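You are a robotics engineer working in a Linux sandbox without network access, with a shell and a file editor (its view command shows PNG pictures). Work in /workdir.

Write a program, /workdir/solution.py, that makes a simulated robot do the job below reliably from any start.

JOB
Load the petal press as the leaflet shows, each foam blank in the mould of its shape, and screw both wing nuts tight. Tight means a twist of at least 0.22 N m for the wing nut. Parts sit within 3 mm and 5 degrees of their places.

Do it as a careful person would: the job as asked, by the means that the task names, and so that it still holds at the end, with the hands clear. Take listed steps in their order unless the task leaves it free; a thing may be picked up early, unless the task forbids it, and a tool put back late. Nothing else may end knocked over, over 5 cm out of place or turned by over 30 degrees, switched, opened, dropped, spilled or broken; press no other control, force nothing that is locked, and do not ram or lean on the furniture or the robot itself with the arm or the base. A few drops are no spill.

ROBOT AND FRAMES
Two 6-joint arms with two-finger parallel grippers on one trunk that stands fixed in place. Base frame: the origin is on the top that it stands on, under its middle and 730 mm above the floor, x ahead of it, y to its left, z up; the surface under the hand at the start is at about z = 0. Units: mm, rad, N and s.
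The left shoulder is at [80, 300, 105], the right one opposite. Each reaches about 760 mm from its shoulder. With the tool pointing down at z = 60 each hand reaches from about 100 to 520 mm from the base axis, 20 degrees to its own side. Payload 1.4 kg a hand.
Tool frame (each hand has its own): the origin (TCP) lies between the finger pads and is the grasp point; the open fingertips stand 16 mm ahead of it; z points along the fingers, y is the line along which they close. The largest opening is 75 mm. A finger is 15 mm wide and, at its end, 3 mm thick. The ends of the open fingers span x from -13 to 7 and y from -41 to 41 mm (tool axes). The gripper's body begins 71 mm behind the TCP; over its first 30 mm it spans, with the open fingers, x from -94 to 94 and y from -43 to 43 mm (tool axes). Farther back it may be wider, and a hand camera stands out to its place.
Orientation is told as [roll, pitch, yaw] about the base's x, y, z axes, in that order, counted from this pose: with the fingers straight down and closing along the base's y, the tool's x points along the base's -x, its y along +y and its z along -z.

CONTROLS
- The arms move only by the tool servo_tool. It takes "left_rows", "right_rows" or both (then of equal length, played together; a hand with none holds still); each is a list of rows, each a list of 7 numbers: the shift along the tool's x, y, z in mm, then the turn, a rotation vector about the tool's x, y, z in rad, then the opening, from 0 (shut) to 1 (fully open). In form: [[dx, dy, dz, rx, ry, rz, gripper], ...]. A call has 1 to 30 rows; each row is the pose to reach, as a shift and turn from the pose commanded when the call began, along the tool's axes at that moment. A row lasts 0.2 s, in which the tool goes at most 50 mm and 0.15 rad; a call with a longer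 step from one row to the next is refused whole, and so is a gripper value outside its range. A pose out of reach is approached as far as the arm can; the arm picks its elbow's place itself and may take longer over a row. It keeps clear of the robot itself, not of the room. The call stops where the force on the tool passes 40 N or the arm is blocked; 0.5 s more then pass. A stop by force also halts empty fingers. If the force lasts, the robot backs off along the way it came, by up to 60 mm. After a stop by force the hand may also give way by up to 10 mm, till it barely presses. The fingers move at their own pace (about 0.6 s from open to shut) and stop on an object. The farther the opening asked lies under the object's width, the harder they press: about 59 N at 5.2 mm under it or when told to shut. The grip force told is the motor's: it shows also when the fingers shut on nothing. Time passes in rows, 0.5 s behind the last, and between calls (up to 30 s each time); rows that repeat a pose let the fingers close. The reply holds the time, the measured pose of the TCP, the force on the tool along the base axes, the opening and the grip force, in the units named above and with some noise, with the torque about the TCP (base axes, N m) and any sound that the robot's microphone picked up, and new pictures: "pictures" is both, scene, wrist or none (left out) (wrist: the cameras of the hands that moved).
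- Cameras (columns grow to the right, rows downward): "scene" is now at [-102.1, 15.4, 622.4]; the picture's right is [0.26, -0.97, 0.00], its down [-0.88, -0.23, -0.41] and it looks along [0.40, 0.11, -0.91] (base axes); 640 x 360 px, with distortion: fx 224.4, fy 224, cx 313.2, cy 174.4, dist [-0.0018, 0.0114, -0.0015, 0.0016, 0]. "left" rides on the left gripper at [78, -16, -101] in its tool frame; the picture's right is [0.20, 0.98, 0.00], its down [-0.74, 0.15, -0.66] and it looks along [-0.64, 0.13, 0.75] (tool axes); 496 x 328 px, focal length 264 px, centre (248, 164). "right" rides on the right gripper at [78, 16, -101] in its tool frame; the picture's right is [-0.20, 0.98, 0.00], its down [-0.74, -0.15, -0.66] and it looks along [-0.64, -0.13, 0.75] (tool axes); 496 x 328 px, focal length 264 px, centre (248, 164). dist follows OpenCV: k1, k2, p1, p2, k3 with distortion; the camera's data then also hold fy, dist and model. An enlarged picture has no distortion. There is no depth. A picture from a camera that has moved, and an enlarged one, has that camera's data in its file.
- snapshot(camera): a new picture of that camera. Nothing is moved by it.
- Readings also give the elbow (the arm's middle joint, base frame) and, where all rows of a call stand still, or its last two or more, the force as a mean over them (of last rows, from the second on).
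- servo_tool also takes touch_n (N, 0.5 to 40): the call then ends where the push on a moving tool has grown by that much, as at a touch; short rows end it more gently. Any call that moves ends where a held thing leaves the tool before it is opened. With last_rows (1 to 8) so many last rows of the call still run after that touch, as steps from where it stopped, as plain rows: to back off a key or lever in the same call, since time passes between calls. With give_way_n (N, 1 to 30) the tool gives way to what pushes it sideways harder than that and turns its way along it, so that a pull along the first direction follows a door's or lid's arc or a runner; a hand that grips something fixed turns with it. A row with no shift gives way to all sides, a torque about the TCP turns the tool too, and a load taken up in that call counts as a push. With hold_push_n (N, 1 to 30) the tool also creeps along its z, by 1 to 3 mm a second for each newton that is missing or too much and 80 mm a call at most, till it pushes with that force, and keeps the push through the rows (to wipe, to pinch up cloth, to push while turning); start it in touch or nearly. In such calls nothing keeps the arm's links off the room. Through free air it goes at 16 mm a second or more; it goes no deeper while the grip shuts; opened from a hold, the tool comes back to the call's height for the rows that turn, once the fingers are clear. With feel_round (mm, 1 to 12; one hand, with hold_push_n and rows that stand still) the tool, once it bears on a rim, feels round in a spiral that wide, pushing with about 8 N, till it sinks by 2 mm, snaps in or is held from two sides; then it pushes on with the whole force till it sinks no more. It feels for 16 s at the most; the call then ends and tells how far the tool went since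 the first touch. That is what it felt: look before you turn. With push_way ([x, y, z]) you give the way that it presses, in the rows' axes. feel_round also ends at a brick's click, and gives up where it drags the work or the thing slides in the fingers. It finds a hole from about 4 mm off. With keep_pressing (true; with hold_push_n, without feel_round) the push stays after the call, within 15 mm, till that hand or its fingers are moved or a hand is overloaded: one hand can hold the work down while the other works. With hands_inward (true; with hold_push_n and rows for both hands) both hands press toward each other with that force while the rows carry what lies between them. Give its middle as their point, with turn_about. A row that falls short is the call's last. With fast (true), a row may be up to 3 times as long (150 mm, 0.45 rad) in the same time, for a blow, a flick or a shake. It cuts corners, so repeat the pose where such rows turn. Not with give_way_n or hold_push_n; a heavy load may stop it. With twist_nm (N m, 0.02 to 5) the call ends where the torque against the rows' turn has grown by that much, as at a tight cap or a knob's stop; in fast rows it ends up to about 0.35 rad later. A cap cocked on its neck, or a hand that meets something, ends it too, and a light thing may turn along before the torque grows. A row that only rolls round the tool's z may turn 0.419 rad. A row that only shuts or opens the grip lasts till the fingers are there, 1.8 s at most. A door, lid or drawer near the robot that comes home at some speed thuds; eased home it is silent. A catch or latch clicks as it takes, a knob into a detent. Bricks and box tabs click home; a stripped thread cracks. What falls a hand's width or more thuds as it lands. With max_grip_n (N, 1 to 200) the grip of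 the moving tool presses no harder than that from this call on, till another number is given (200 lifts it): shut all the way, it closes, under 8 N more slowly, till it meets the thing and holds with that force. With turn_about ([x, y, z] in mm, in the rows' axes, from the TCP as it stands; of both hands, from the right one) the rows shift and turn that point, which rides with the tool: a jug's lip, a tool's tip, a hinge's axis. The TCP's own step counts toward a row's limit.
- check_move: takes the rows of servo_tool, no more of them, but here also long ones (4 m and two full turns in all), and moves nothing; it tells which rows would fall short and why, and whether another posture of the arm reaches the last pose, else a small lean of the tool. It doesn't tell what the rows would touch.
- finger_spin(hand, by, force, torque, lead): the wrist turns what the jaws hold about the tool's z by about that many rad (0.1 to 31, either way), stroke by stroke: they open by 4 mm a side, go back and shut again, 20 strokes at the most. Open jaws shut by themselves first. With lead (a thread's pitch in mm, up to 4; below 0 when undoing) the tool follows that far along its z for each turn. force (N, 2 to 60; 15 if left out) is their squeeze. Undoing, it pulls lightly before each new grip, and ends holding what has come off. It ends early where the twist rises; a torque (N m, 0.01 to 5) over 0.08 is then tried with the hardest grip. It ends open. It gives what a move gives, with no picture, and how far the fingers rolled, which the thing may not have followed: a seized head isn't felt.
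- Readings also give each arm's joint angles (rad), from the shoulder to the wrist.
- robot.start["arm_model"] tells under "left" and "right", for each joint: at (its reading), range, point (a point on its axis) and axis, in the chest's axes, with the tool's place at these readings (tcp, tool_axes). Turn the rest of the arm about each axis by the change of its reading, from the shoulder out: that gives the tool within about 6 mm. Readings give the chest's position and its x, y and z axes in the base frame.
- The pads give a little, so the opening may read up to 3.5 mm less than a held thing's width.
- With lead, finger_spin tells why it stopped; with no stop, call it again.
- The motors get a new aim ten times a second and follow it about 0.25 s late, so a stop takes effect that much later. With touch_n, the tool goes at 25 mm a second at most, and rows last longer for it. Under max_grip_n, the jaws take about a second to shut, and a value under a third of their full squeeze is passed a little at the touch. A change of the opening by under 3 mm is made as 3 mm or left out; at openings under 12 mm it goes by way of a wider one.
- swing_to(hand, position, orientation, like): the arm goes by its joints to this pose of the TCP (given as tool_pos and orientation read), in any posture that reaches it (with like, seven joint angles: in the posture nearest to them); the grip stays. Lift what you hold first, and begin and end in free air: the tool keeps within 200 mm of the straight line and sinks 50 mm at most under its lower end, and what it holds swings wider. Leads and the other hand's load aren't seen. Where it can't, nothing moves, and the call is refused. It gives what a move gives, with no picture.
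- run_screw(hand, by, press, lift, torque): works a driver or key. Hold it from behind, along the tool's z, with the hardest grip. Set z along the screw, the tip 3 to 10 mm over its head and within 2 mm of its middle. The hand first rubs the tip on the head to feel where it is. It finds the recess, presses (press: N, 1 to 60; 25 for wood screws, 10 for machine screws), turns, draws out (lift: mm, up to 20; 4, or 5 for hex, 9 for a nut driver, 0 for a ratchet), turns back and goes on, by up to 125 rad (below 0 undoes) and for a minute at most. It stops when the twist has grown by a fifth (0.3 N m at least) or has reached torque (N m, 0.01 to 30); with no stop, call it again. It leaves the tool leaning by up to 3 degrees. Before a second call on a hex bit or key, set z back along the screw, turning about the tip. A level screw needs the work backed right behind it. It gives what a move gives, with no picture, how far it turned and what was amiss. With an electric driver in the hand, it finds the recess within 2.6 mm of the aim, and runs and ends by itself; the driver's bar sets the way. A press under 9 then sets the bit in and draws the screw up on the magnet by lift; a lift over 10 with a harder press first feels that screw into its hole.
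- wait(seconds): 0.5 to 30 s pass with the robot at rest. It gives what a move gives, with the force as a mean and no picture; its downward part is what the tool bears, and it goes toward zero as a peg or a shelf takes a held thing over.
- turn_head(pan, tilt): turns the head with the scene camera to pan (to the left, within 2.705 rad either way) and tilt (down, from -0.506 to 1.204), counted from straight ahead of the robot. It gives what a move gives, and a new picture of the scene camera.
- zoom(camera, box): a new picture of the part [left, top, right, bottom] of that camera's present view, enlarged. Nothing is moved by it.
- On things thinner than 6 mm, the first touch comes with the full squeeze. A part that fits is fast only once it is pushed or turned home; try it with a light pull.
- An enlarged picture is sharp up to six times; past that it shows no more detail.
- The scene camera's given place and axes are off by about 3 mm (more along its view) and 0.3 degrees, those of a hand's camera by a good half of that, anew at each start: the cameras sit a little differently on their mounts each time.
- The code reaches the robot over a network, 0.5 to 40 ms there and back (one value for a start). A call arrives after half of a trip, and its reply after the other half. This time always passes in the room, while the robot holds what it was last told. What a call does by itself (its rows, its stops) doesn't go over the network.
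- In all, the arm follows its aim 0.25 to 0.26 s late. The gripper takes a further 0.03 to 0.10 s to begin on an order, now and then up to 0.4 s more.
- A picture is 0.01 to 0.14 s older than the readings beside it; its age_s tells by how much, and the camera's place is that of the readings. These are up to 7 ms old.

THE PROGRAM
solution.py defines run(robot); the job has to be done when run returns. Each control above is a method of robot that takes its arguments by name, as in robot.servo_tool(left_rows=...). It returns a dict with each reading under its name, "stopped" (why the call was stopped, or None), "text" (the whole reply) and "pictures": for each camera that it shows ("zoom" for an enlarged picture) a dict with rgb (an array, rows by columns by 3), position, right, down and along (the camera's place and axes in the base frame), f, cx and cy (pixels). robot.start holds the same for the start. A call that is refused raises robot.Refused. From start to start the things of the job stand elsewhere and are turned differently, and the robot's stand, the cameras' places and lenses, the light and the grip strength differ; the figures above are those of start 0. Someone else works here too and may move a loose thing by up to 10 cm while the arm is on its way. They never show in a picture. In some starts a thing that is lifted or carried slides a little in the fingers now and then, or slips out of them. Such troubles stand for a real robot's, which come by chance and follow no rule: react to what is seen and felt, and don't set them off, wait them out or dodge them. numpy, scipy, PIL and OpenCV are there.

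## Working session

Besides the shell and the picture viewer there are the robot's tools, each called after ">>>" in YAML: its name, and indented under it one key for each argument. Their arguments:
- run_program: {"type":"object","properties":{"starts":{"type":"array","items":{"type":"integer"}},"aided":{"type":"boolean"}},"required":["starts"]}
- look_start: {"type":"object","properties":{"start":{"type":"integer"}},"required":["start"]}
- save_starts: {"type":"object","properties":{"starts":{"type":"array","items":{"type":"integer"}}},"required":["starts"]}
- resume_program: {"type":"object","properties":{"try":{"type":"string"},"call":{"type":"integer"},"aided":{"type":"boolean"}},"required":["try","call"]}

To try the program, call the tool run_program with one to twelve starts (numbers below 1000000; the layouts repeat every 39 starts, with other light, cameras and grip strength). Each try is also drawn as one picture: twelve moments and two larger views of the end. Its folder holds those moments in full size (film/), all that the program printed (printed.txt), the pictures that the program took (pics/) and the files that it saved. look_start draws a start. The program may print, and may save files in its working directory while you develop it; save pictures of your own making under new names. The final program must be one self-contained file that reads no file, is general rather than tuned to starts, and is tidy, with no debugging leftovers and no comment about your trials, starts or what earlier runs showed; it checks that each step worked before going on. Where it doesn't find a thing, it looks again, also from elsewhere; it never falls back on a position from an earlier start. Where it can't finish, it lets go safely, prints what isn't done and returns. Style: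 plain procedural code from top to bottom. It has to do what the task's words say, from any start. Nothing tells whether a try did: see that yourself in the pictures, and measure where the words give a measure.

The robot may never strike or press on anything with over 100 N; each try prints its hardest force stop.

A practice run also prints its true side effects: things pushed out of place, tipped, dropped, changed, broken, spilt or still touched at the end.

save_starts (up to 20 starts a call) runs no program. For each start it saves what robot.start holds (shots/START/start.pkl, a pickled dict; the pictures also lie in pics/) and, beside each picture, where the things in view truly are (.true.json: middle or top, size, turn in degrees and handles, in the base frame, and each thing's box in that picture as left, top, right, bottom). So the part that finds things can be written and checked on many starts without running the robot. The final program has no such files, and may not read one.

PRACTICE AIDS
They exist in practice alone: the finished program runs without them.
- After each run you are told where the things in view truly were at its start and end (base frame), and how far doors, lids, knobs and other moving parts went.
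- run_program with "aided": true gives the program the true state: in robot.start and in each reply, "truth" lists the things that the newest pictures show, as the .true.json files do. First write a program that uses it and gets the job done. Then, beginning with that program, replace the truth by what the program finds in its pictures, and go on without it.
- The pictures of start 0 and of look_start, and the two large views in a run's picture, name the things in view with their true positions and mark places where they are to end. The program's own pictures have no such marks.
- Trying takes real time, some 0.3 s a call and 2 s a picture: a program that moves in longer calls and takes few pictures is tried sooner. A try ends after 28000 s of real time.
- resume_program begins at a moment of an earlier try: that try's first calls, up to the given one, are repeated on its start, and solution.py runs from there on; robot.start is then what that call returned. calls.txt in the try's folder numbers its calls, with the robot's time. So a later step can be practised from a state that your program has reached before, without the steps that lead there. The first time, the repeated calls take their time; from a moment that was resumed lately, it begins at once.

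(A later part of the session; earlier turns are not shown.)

View /workdir/runs/077_start501/film.png

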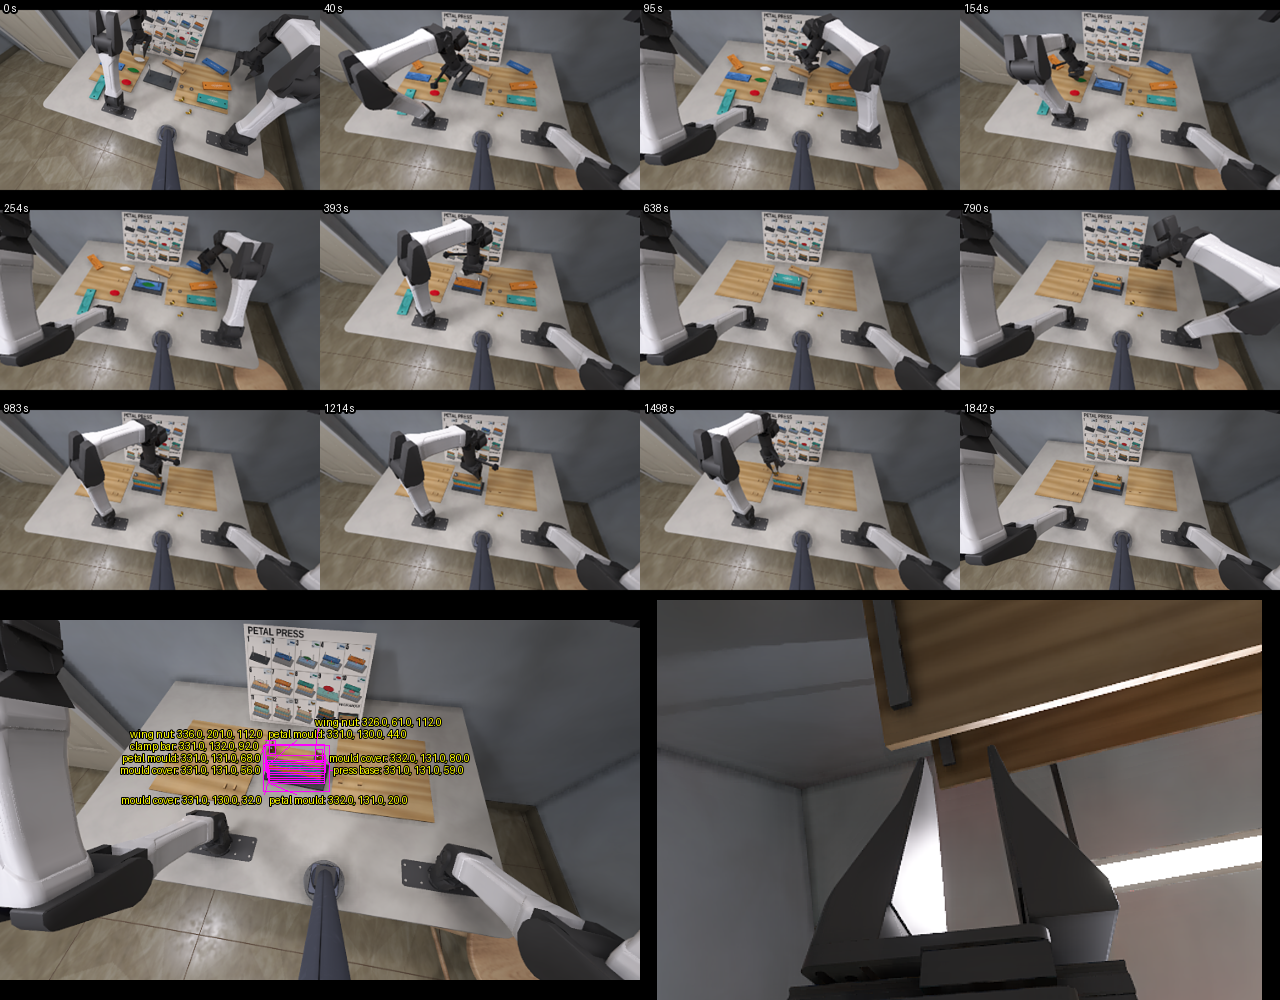

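```bash
cd /workdir && sed -n 520,1000p solution.py
```

```text
def sample(image, pixels):
    grid = (pixels - 0.5).astype(np.float32).reshape(len(pixels), -1, 2)
    values = cv2.remap(image, grid[..., 0], grid[..., 1], cv2.INTER_LINEAR, borderMode=cv2.BORDER_REPLICATE)
    return values.reshape(pixels.shape[:-1] + image.shape[2:])


def held_far_off(view, name):
    """Whether this is the head's picture of a thing in a hand, which the hand's own camera sees much better."""
    return view.camera == "scene" and name in map(carried, HANDS)


def blockers_for(view, name):
    """The shapes that may hide a thing, each with its pose in the camera's frame.
    The sides of a mould look like those of the cover held over it, so a mask halfway to the eye hides that part."""
    sunk = shift(z=-2 * (name in BLANKS))  # the moulds' shapes have no hollows
    found = [(shape_of(other), sunk @ thing_pose(other)) for other in S.things if other != name]
    if held_far_off(view, name) and name.endswith("cover"):
        eye, mould = eye_pose(view)[:3, 3], thing_pose(colour_of(name) + " mould")
        found.append((shape([solid((eye + apply(mould, side.corners)) / 2, 50) for side in PLATE_SIDES]), pose()))
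    for hand in HANDS:
        opening = round(S.arms[hand].opening)
        if hand != view.camera:
            found += [(hand_shape(hand, opening), tool_pose(hand)), (arm_shape(hand, S.arms[hand].q), np.eye(4))]
        else:
            found += [(HAND_BODY, tool_pose(hand))] + [(finger_shape(opening), tool_pose(hand))] * (name != "fingers")
    back = inv(eye_pose(view))
    return [(body, back @ T) for body, T in found]


def visible_edges(view, body, Z, blockers):
    """The edge points of a shape at pose Z in the camera's frame that show, and whether each is on its outline."""
    eye, E = inv(Z)[:3, 3], body.edges
    facing = [((eye - E[:, :3]) * E[:, k:k + 3]).sum(axis=1) > 0 for k in (6, 9)]
    on_outline = facing[0] != facing[1]
    sharp = (E[:, 6:9] * E[:, 9:12]).sum(axis=1) < 0.5
    k = np.flatnonzero((on_outline | facing[0] & sharp) & (apply(Z, E[:, :3])[:, 2] > 20))
    k = k[in_picture(view, project(view, apply(Z, E[k, :3])))]
    k = k[~hidden(body, eye, E[k, :3], -0.3)]
    for other, B in blockers:
        k = k[~hidden(other, inv(B)[:3, 3], apply(inv(B) @ Z, E[k, :3]), 0.3)]
    return E[k], on_outline[k]


def edge_pixels(view, edges, Z):
    """The pixels of edge points, their outward normals in the picture, and how the pixels move with the pose."""
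    points = apply(Z, edges[:, :3])
    pixels = project(view, points)
    lens = np.zeros((len(points), 2, 3))
    lens[:, 0, 0] = lens[:, 1, 1] = 1
    lens[:, :, 2] = -points[:, :2] / points[:, 2:]
    G = lens @ Z[:3, :3] * (view.f / points[:, 2])[:, None, None]
    tangent = np.einsum("nij,nj->ni", G, edges[:, 3:6])
    normal = tangent[:, ::-1] * (1, -1) / np.maximum(norm(tangent), 1e-9)[:, None]
    outward = np.einsum("ni,nij,nj->n", normal, G, edges[:, 6:9] + edges[:, 9:12])
    motion = np.concatenate([G, np.cross(edges[:, None, :3], G)], 2)
    return pixels, normal * np.where(outward < 0, -1, 1)[:, None], motion


def nearest_edges(view, pixels, normals, reach):
    """How far along each normal the likeliest edge lies, and how clear it is (0 to 1)."""
    steps = np.arange(-np.ceil(reach) - 1.5, np.ceil(reach) + 1.6, 0.5)
    line = pixels[:, None] + steps[:, None] * normals[:, None]
    aside = normals[:, None, ::-1] * (1, -1)
    colours = sum(sample(blurred(view, 0.7), line + k * aside) for k in (-1, 0, 1)) / 3
    slope, steps = norm(colours[:, 2:] - colours[:, :-2]), steps[2:-2]
    before, here, after = slope[:, :-2], slope[:, 1:-1], slope[:, 2:]
    likely = ((here >= before) & (here > after) & (here > 2)) * np.sqrt(here) * np.exp(-(steps / reach) ** 2)
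    best = np.arange(len(pixels)), likely.argmax(axis=1)
    a, b, c = before[best], here[best], after[best]
    offsets = steps[best[1]] + 0.25 * np.clip((a - c) / np.minimum(a - 2 * b + c, -1e-6), -1, 1)
    faint = np.minimum(36, 0.3 * (colours.mean(axis=(1, 2)) + 15))  # in the shade, fainter edges count
    return offsets, (likely[best] > 0) * b ** 2 / (b ** 2 + faint)


def edge_maps(view, sigma):
    """For eight directions of the normal, how clear an edge there is near each pixel."""
    dx, dy = (cv2.Sobel(blurred(view, 1.0), cv2.CV_32F, *order) / 8 for order in ((1, 0), (0, 1)))
    slopes = [norm(dx * np.cos(a) + dy * np.sin(a)) for a in np.arange(8) * np.pi / 8]
    clear = [np.maximum(slopes[k] - slopes[k - 4], 0) ** 2 for k in range(8)]
    size = np.ones((2 * round(sigma) + 1,) * 2)
    return np.array([cv2.GaussianBlur(cv2.dilate(c / (c + 40), size), (0, 0), sigma) for c in clear])


def likely_starts(view, edges, weights, Z, prior):
    """Changes of the pose Z, drawn from the prior, that lay the edges on edges of the picture."""
    pixels, normals, G = edge_pixels(view, edges, Z)
    doubt = np.median(np.sqrt(np.einsum("nij,jk,nik->n", G, prior, G)))
    starts = np.zeros((1, 6))
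    if doubt < 2:
        return starts
    few = slice(None, None, 1 + len(edges) // 160)
    bins = np.round(np.arctan2(normals[few, 1], normals[few, 0]) * 8 / np.pi).astype(int) % 8
    root, random = np.linalg.cholesky(prior), np.random.default_rng(0)
    for width in (1.3, 0.4, 0.15):
        draws = np.vstack([starts, (starts[:, None] + width * random.normal(size=(len(starts), 3000 // len(starts), 6)))
                          .reshape(-1, 6)])
        moved = pixels[few] + np.einsum("nij,mj->mni", G[few], draws @ root.T)
        u, v = np.moveaxis(np.clip(moved, 0, view.size - 1).astype(int), -1, 0)
        maps = edge_maps(view, np.clip(doubt * width / 8, 0.7, 4))
        scores = maps[bins, v, u] @ weights[few] / weights[few].sum() - 0.004 * (draws ** 2).sum(axis=1)
        chosen = []
        while len(chosen) < (20 if width > 0.2 else 5) and scores.max() > -1:
            chosen.append(scores.argmax())
            scores[np.abs(moved[:, ::8] - moved[chosen[-1], ::8]).max(axis=(1, 2)) < 2 + doubt * width / 4] = -1
        starts = draws[chosen]
    return np.vstack([np.zeros(6), starts @ root.T])


def refine(view, body, Z, prior, blockers, d):
    """Fits the edges from the change d of the pose Z on; blur may swell or shrink the outline a little."""
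    stiffness = block_diag(np.linalg.inv(prior), 1 / 0.35 ** 2)
    for reach in (6, 4, 3, 2, 1.5, 1.5):
        if reach in (6, 2):
            edges, on_outline = visible_edges(view, body, nudge(Z, d), blockers)
            if len(edges) < 8:
                return NO_FIT
            weights = np.where(on_outline, 1, 0.5)
        pixels, normals, G = edge_pixels(view, edges, nudge(Z, d))
        offsets, clear = nearest_edges(view, pixels, normals, reach)
        J, change = np.c_[np.einsum("ni,nij->nj", normals, G), on_outline], np.zeros(7)
        for scale in np.geomspace(reach, max(0.6, reach / 4), 5):
            w = 0.5 * weights * clear / (1 + ((offsets - J @ change) / scale) ** 2) ** 2
            H = (J.T * w) @ J
            change = np.linalg.solve(H + stiffness, (J.T * w) @ offsets - stiffness[:, :6] @ d)
        d = between(Z, nudge(nudge(Z, d), change[:6]))
    quality = np.average(clear / (1 + (offsets - J @ change) ** 4), weights=weights)
    information = H[:6, :6] - np.outer(H[6, :6], H[6, :6]) / (H[6, 6] + stiffness[6, 6])
    return SimpleNamespace(d=d, information=information, pull=(stiffness[:6, :6] + information) @ d, quality=quality,
                           merit=quality - 0.004 * d @ stiffness[:6, :6] @ d)


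def fit(view, body, Z, prior, blockers):
    edges, on_outline = visible_edges(view, body, Z, blockers)
    if len(edges) < 8:
        return NO_FIT
    starts = likely_starts(view, edges, np.where(on_outline, 1, 0.5), Z, prior)
    return max((refine(view, body, Z, prior, blockers, d) for d in starts), key=lambda f: f.merit)


def stray(name):
    """How far a thing may have got from where it is thought to be: by a knock, or by sliding in the fingers."""
    if S.things[name].holder not in HANDS:
        tilt = 15 if not S.things[name].holder and has_fallen(name, thing_pose(name)) else 0.5
        return spread(4, 4, 1, tilt, tilt, 2.5)
    return spread(4, 3, 4, 18, 18, 18) if kind_of(name) == "nut" else spread(9, 1, 4, 2, 13, 4)


def observe(view, name, least=0.55):
    """Fits a thing, or the camera's own fingers, in a picture just taken, and learns from it.
    True if it is there, False if it isn't, None if too little of it would show."""
    if view is None:
        return None
    if name == "fingers":
        body, target = finger_shape(S.arms[view.camera].opening), lambda x: tool_pose(view.camera, x)
    else:
        body, target = shape_of(name), lambda x: thing_pose(name, x)

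    def relative(x):
        return inv(eye_pose(view, x)) @ target(x)

    J = pose_jacobian(relative, name, view.camera)
    floor = np.diag(spread(0.25, 0.25, 0.3, 0.15, 0.15, 0.1) ** 2)
    Z, prior, blockers = relative(S.x), J @ S.P @ J.T + floor, blockers_for(view, name)
    shown = len(visible_edges(view, body, Z, blockers)[0])
    well_shown = shown > min(0.2 * len(body.edges), 110) and not held_far_off(view, name)
    if shown < 16:
        return None
    found = fit(view, body, Z, prior, blockers)
    if found.quality < 0.72 and well_shown and name != "fingers":
        wider = fit(view, body, Z, 4 * prior + np.diag(stray(name) ** 2), blockers)
        found = wider if wider.merit > found.merit + 0.1 else found
    if found.quality < least:
        return False if well_shown else None
    d = np.linalg.solve(np.linalg.inv(prior) + found.information, found.pull)
    surprise = d @ np.linalg.solve(prior, d)
    if surprise > 20 and not well_shown:
        return None
    if surprise > 20 and view.camera != "scene":
        loosen(view.camera + " play", 2 * PLAY)
    if surprise > 50 and name != "fingers":
        loosen(name, np.abs(found.d) * ((1, 1, 0, 0, 0, 1) if name == "base" else 1))
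    update(J, found.information, found.pull, floor)
    return True


# ---------------------------------------------------------------- moving the arms

FRICTION = np.array([0.42, 1.15, 1.15, 0.92, 0.62, 0.6]) * DEG  # how far each joint trails its aim, to begin with
JOINT_SCATTER = np.array([0.18, 0.3, 0.3, 0.12, 0.08, 0.1]) * DEG  # how far a small step of each may miss
ROW_MM, ROW_RAD = 47.0, 0.14


def start_arms():
    S.arms, S.pedestals, S.mishaps, S.misses, S.shoves, S.rejected = {}, {}, [], [], [], []
    S.fixtures = [(MAST, pose())] + [(PILLAR, pose(foot)) for foot in ARM_FOOT.values()]
    for hand in HANDS:
        T = read_pose(S.robot.start, hand)
        S.arms[hand] = SimpleNamespace(q=backward(hand, T), aim=backward(hand, T), grip=1.0, opening=FULL_OPENING,
                                       lag={-1: -FRICTION, 1: FRICTION.copy()}, boost=np.full(6, 0.25 * DEG),
                                       slack=np.zeros(6), holding=0.0)


def take_reply(reply):
    S.reply = reply
    for hand in HANDS:
        note_joints(hand, backward(hand, read_pose(reply, hand)))
        S.arms[hand].opening = float(np.clip(reply[hand + "_width"], 0, FULL_OPENING))
    return reply


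def check_load(hand, stopped):
    """A thing that has left the fingers is forgotten, to be looked for anew."""
    name = carried(hand)
    if name and (S.arms[hand].opening < 0.6 * S.arms[hand].holding or "left the" in (stopped or "")):
        del S.things[name]
        set_grip(hand, open_width(name), 3, max_grip_n=200)
        raise Slip(f"the {name} has slipped out of the fingers")


def rows_needed(hand, a, b, speed=1.0):
    poses = [forward(hand, a + (b - a) * s) for s in np.linspace(0, 1, 5)]
    steps = np.array([between(A, B) for A, B in zip(poses, poses[1:])])
    return max(1, int(np.ceil(4 * max(norm(steps[:, :3]).max() / ROW_MM, norm(steps[:, 3:]).max() / ROW_RAD) / speed)))


def joint_line(hand, a, b, speed=1.0):
    count = rows_needed(hand, a, b, speed)
    return [a + (b - a) * (k + 1) / count for k in range(count)]


def regain_aim(hand):
    """The robot's aim isn't read and is lost at a stop; aiming at the present pose makes it known."""
    S.arms[hand].aim = S.arms[hand].q
    try:
        take_reply(S.robot.swing_to(hand=hand, position=[float(v) for v in S.reply[hand + "_tool_pos"]],
                                    orientation=[float(v) for v in S.reply[hand + "_orientation"]]))
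    except S.robot.Refused:
        pass


def send(hand, aims, **options):
    """Plays these joint aims, one to a row where the steps allow it. False if the call was stopped."""
    arm, aims = S.arms[hand], list(np.clip(aims, JOINT_LOW + 0.002, JOINT_HIGH - 0.002))
    while aims:
        if S.reply[hand + "_wrist_torque"][2] > 2 * options.get("twist_nm", np.inf):
            return False  # the robot's own stop only sees what the twist grows by within one call
        rows = [row for a, b in zip([arm.aim] + aims, aims) for row in joint_line(hand, a, b)]
        rows, aims, origin = rows[:20], rows[20:], forward(hand, arm.aim)
        steps = [[*between(origin, forward(hand, row)).tolist(), arm.grip] for row in rows]
        reply = take_reply(S.robot.servo_tool(**{hand + "_rows": steps}, **options))
        arm.aim = rows[-1]
        if "out of reach" in reply["text"]:
            S.mishaps.append((hand, tool_at(hand, arm.aim)))
        if reply["stopped"] or "out of reach" in reply["text"]:
            regain_aim(hand)
        check_load(hand, reply["stopped"])
        if "left the" in (reply["stopped"] or ""):  # with nothing held, something has only brushed past the fingers
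            aims = rows[min(norm(np.array(rows) - arm.q).argmin() + 1, len(rows) - 1):] + aims
        elif reply["stopped"]:
            return False
    return True


def drive(hand, path, hold=2, learn=True, **options):
    """Takes the joints along a path of readings. Each aim leads by what friction will hold the joint back."""
    arm = S.arms[hand]
    q, way, run_up, aims = arm.q, np.zeros(6), np.zeros(6), []
    for goal in path:
        change = np.where(np.abs(goal - q) > 0.06 * DEG, goal - q, 0)
        run_up = np.where(change * way < 0, 0, run_up) + np.abs(change)
        way, q = np.where(change != 0, np.sign(change), way), q + change
        aims.append(q + np.select([way < 0, way > 0], [arm.lag[-1], arm.lag[1]], (arm.lag[-1] + arm.lag[1]) / 2))
    if not send(hand, aims + aims[-1:] * hold, **options):
        return False
    if learn and hold >= 2:
        free = (aims[-1] > JOINT_LOW) & (aims[-1] < JOINT_HIGH) & (run_up > 0.5 * DEG)
        miss = np.clip(q - arm.q, -0.6 * DEG, 0.6 * DEG) * free
        for side in (-1, 1):
            lag = arm.lag[side] + miss * np.where(way == side, 0.7, -0.2)
            arm.lag[side] = np.clip(lag, side * FRICTION - 0.9 * DEG, side * FRICTION + 0.9 * DEG)
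    return True


def set_grip(hand, opening, rows=2, **options):
    S.arms[hand].grip = float(np.clip(opening / FULL_OPENING, 0, 1))
    return send(hand, [S.arms[hand].aim] * rows, **options)


def pulse(hand, change):
    """Shifts joints by fractions of a degree: a short push beyond their friction, then an aim at rest."""
    arm = S.arms[hand]
    start, way = arm.q, np.sign(change)
    middle = start + (arm.lag[-1] + arm.lag[1]) / 2
    push = np.abs(change) / 0.6 + (arm.lag[1] - arm.lag[-1]) / 2 + arm.boost
    done = send(hand, [middle + way * push] + [middle + change] * 2)
    arm.boost = np.clip(arm.boost + 0.6 * way * (start + change - arm.q), -0.3 * DEG, 1.2 * DEG)
    return done


def align(hand, goal, point, tolerance, tries=14):
    """Brings the tool to its goal within a tolerance at a point that it carries, along the base's axes.
    Each try moves only the joints that promise the least error. Gives what is left, in tolerances."""
    arm = S.arms[hand]

    def error(q):
        T = tool_at(hand, q)
        turned = Rotation.from_matrix(T[:3, :3] @ goal[:3, :3].T).as_rotvec()
        return np.r_[apply(T, point) - apply(goal, point), turned] / tolerance

    for attempt in range(tries):
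        e = error(arm.q)
        if norm(e) < 1:
            break
        if attempt == 7:
            regain_aim(hand)
        J = np.transpose([(error(arm.q + 1e-5 * d) - e) / 1e-5 for d in np.eye(6)])
        options = []
        for chosen in list(product((0, 1), repeat=6))[1:]:
            change = -np.linalg.lstsq(J * chosen, e, rcond=None)[0] * chosen
            scatter = np.minimum(JOINT_SCATTER + 0.2 * np.abs(change), 0.35 * DEG) * chosen
            beyond = np.maximum(1.5 * DEG - joint_room(arm.q + change), 0) / DEG
            options.append((norm(e + J @ change) ** 2 + 0.5 * (norm(J.T) ** 2) @ scatter ** 2 + 20 * beyond, change))
        change = min(options, key=lambda option: option[0])[1]
        if norm(e + J @ change) > max(norm(e) - 0.07, 0.5) and joint_room(arm.q) > DEG:
            break
        if not (pulse(hand, change) if np.abs(change).max() < 0.7 * DEG else drive(hand, [arm.q + change])):
            break
    return norm(error(arm.q))


def straight(hand, goal, step=12.0, **options):
    """Moves the tool along a straight line, step mm to a row."""
    start = tool_pose(hand)
    d = between(start, goal)
    count = max(1, int(np.ceil(max(norm(d[:3]) / step, norm(d[3:]) / 0.1))))
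    path = [joints_for(hand, nudge(start, d * (k + 1) / count)) for k in range(count)]
    return drive(hand, [np.clip(q, JOINT_LOW, JOINT_HIGH) for q in path], **options)


def sink(hand, depth):
    """Lowers the tool by the shoulder alone, so that the other joints keep their places."""
    q = S.arms[hand].q
    rate = (forward(hand, q + (0, 1e-4, 0, 0, 0, 0)) - forward(hand, q))[2, 3] / 1e-4
    return drive(hand, [q - np.array([0, depth / rate, 0, 0, 0, 0]) * k / 3 for k in (1, 2, 3)], learn=False)


def sinking_drift(hand, point, depth):
    """How far a point of the tool moves sideways while the shoulder lowers it."""
    here, there = (apply(forward(hand, S.arms[hand].q + (0, d, 0, 0, 0, 0)), point) for d in (0, 1e-4))
    return (there - here) * (1, 1, 0) * depth / (here - there)[2]


# ---------------------------------------------------------------- keeping clear

PARKED = np.array([0, -0.65, 1.5, 0.1, 0, 0])  # leaning back, out of the head camera's view
MAST_FOOT = shape([prism(oval(58, 58, corners=8), 0, 25, 15)])
MAST = shape([prism(oval(42, 42, corners=8), 0, 600, 30), prism(oval(60, 60, corners=8), 0, 60, 15)])
WRIST = shape([prism(oval(42, 42, corners=8), -42, 42, 30)])
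PILLAR = shape([prism(oval(66, 66, corners=12), 0, 200, 20), box((-39, 37), (-103, 103), (0, 74), 15)])
LEAFLET = shape([solid([(x, y, z) for x, z in ((15, 0), (280, 0), (280, 275), (210, 275)) for y in (-225, 225)], 15)])


def placed(body, T):
    points = apply(T, body.corners)
    return SimpleNamespace(body=body, T=T, low=points.min(axis=0), high=points.max(axis=0))


def limbs(hand, q, opening):
    """A hand and its arm at these joint readings: their shapes, each with its pose."""
    return [(hand_shape(hand, round(opening)), tool_at(hand, q)), (arm_shape(hand, q), pose())]


def obstacles(hand=None, ignored=None):
    """What there is to keep clear of. For a hand, that takes in the other one if it is holding something out."""
    found = [(SHAPES[name], thing_pose(name)) for name, thing in S.things.items()
             if name != ignored and thing.holder not in HANDS]
    found += [pedestal for name, pedestal in S.pedestals.items() if name != ignored]
    other = other_hand(hand)
    if hand and carried(other):
        found += limbs(other, S.arms[other].q, S.arms[other].opening)
        found += [(SHAPES[name], thing_pose(name)) for name in {carried(other)} - {ignored}]
    return [placed(*item) for item in found + S.fixtures]


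def room(body, T, world):
    """The distance of a shape from the nearest obstacle, 30 mm at the most."""
    it = placed(body, T)
    near = [each for each in world if np.maximum(each.low - it.high, it.low - each.high).max() < 30]
    return min([30.0] + [gap(body, T, each.body, each.T) for each in near])


def carried(hand):
    return next((name for name, thing in S.things.items() if thing.holder == hand), None)


def clearance(hand, q, world):
    """The distance of the hand, its wrist and its load from the obstacles and the table."""
    T, name = tool_at(hand, q), carried(hand)
    bodies = [(hand_shape(hand, round(S.arms[hand].opening)), T)]
    bodies += [(SHAPES[name], T @ held_pose(name))] if name else []
    bodies += [(WRIST, pose(point)) for point in arm_points(hand, q)[2:]]
    return min(min(room(body, B, world), apply(B, body.corners)[:, 2].min() - 6) for body, B in bodies)


def leaning_joints(hand, T, most=90):
    """The joints for a tool pose, with the tool leaning outward as far as is needed to reach it."""
    outward = np.arctan2(*(T[:3, 3] - ARM_FOOT[hand])[1::-1])
    for lean in np.arange(0, most + 1, 4) * DEG:
        leaning = pose(T[:3, 3], lean * np.array([np.sin(outward), -np.cos(outward), 0]))
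        q = joints_for(hand, leaning @ frame((0, 0, 0), *T[:3, :3].T))
        if joint_room(q) > 2 * DEG:
            return q
    return None


def is_parked(hand):
    return np.abs(S.arms[hand].q - PARKED).max() < 0.1


def park(hand):
    if not is_parked(hand):
        travel(hand, PARKED, hold=1)


def waypoints(hand, q, world):
    """Postures by which to leave or reach this one: above it, behind it and at random round it."""
    T, random = tool_at(hand, q), np.random.default_rng(0)
    poses = [shift(z=rise) @ T for rise in (25, 60, 110, 170, 230, 300)] + [T @ shift(z=-back) for back in (40, 90)]
    poses += [pose(step) @ T @ turn(*lean)
              for step, lean in zip(random.normal((0, 0, 90), 55, (14, 3)), random.normal(0, 0.2, (14, 3)))]
    found = [leaning_joints(hand, each) for each in poses if each[2, 3] < 420]
    return [each for each in found if each is not None and clearance(hand, each, world) > 4]


def route(hand, goal):
    """The rows of the shortest way to these joint readings that keeps clear of everything, or as clear as can be."""
    world, stops = obstacles(hand), [S.arms[hand].q, goal]
    ends = [(forward(hand, q)[:3, 3], clearance(hand, q, world)) for q in stops]

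    def check(a, b):
        """The least clearance on a leg, and its price for what it lacks; near the ends less is asked."""
        line, k, least, lack = joint_line(hand, a, b, 0.1), 0, 30, 0
        while k < len(line) and lack < 100:
            have, place = clearance(hand, line[k], world), forward(hand, line[k])[:3, 3]
            wanted = min(28, *(clear + 0.2 * norm(place - end) for end, clear in ends)) - 3
            least, lack = min(least, have), max(lack, wanted - have + 10 * max(min(wanted, 5) - have, 0))
            k += max(1, int(have / 6))
        return least, 0.2 * lack

    checked = dict.fromkeys([(0, 1), (1, 0)], check(*stops))
    if checked[0, 1][1] > 0:
        stops += waypoints(hand, stops[0], world) + waypoints(hand, goal, world) + [HOME - (0, 0.4, 0, 0.5, 0, 0)]
    cost = 0.2 + norm((np.array(stops)[:, None] - stops) * (1.5, 1.5, 1.5, 1, 1, 0.7))
    cost[0, 1] = cost[1, 0] = cost[0, 1] + checked[0, 1][1]
    while True:
        following, legs = dijkstra(cost, indices=1, return_predecessors=True)[1], []
        while not legs or legs[-1][1] != 1:
            here = legs[-1][1] if legs else 0
            legs.append((here, following[here]))
        fresh = [leg for leg in legs if leg not in checked]
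        if not fresh:
            break
        for a, b in fresh:
            checked[a, b] = checked[b, a] = check(stops[a], stops[b])
            cost[a, b] = cost[b, a] = cost[a, b] + checked[a, b][1]
        if len(checked) > 1000:
            cost += [[0 if (a, b) in checked else 1000 for a in range(len(cost))] for b in range(len(cost))]
    speeds = np.interp([checked[leg][0] for leg in legs], (8, 24), (0.35, 0.9))
    return [q for (a, b), speed in zip(legs, speeds) for q in joint_line(hand, stops[a], stops[b], speed) + [stops[b]]]


def travel(hand, goal, hold=2):
    if goal is not PARKED and not carried(other_hand(hand)):
        park(other_hand(hand))
    regain_aim(hand)
    if not drive(hand, route(hand, goal)[:-1], hold) and not (goal is PARKED and is_parked(hand)):
        raise Setback(f"the {hand} arm was stopped on its way")
```

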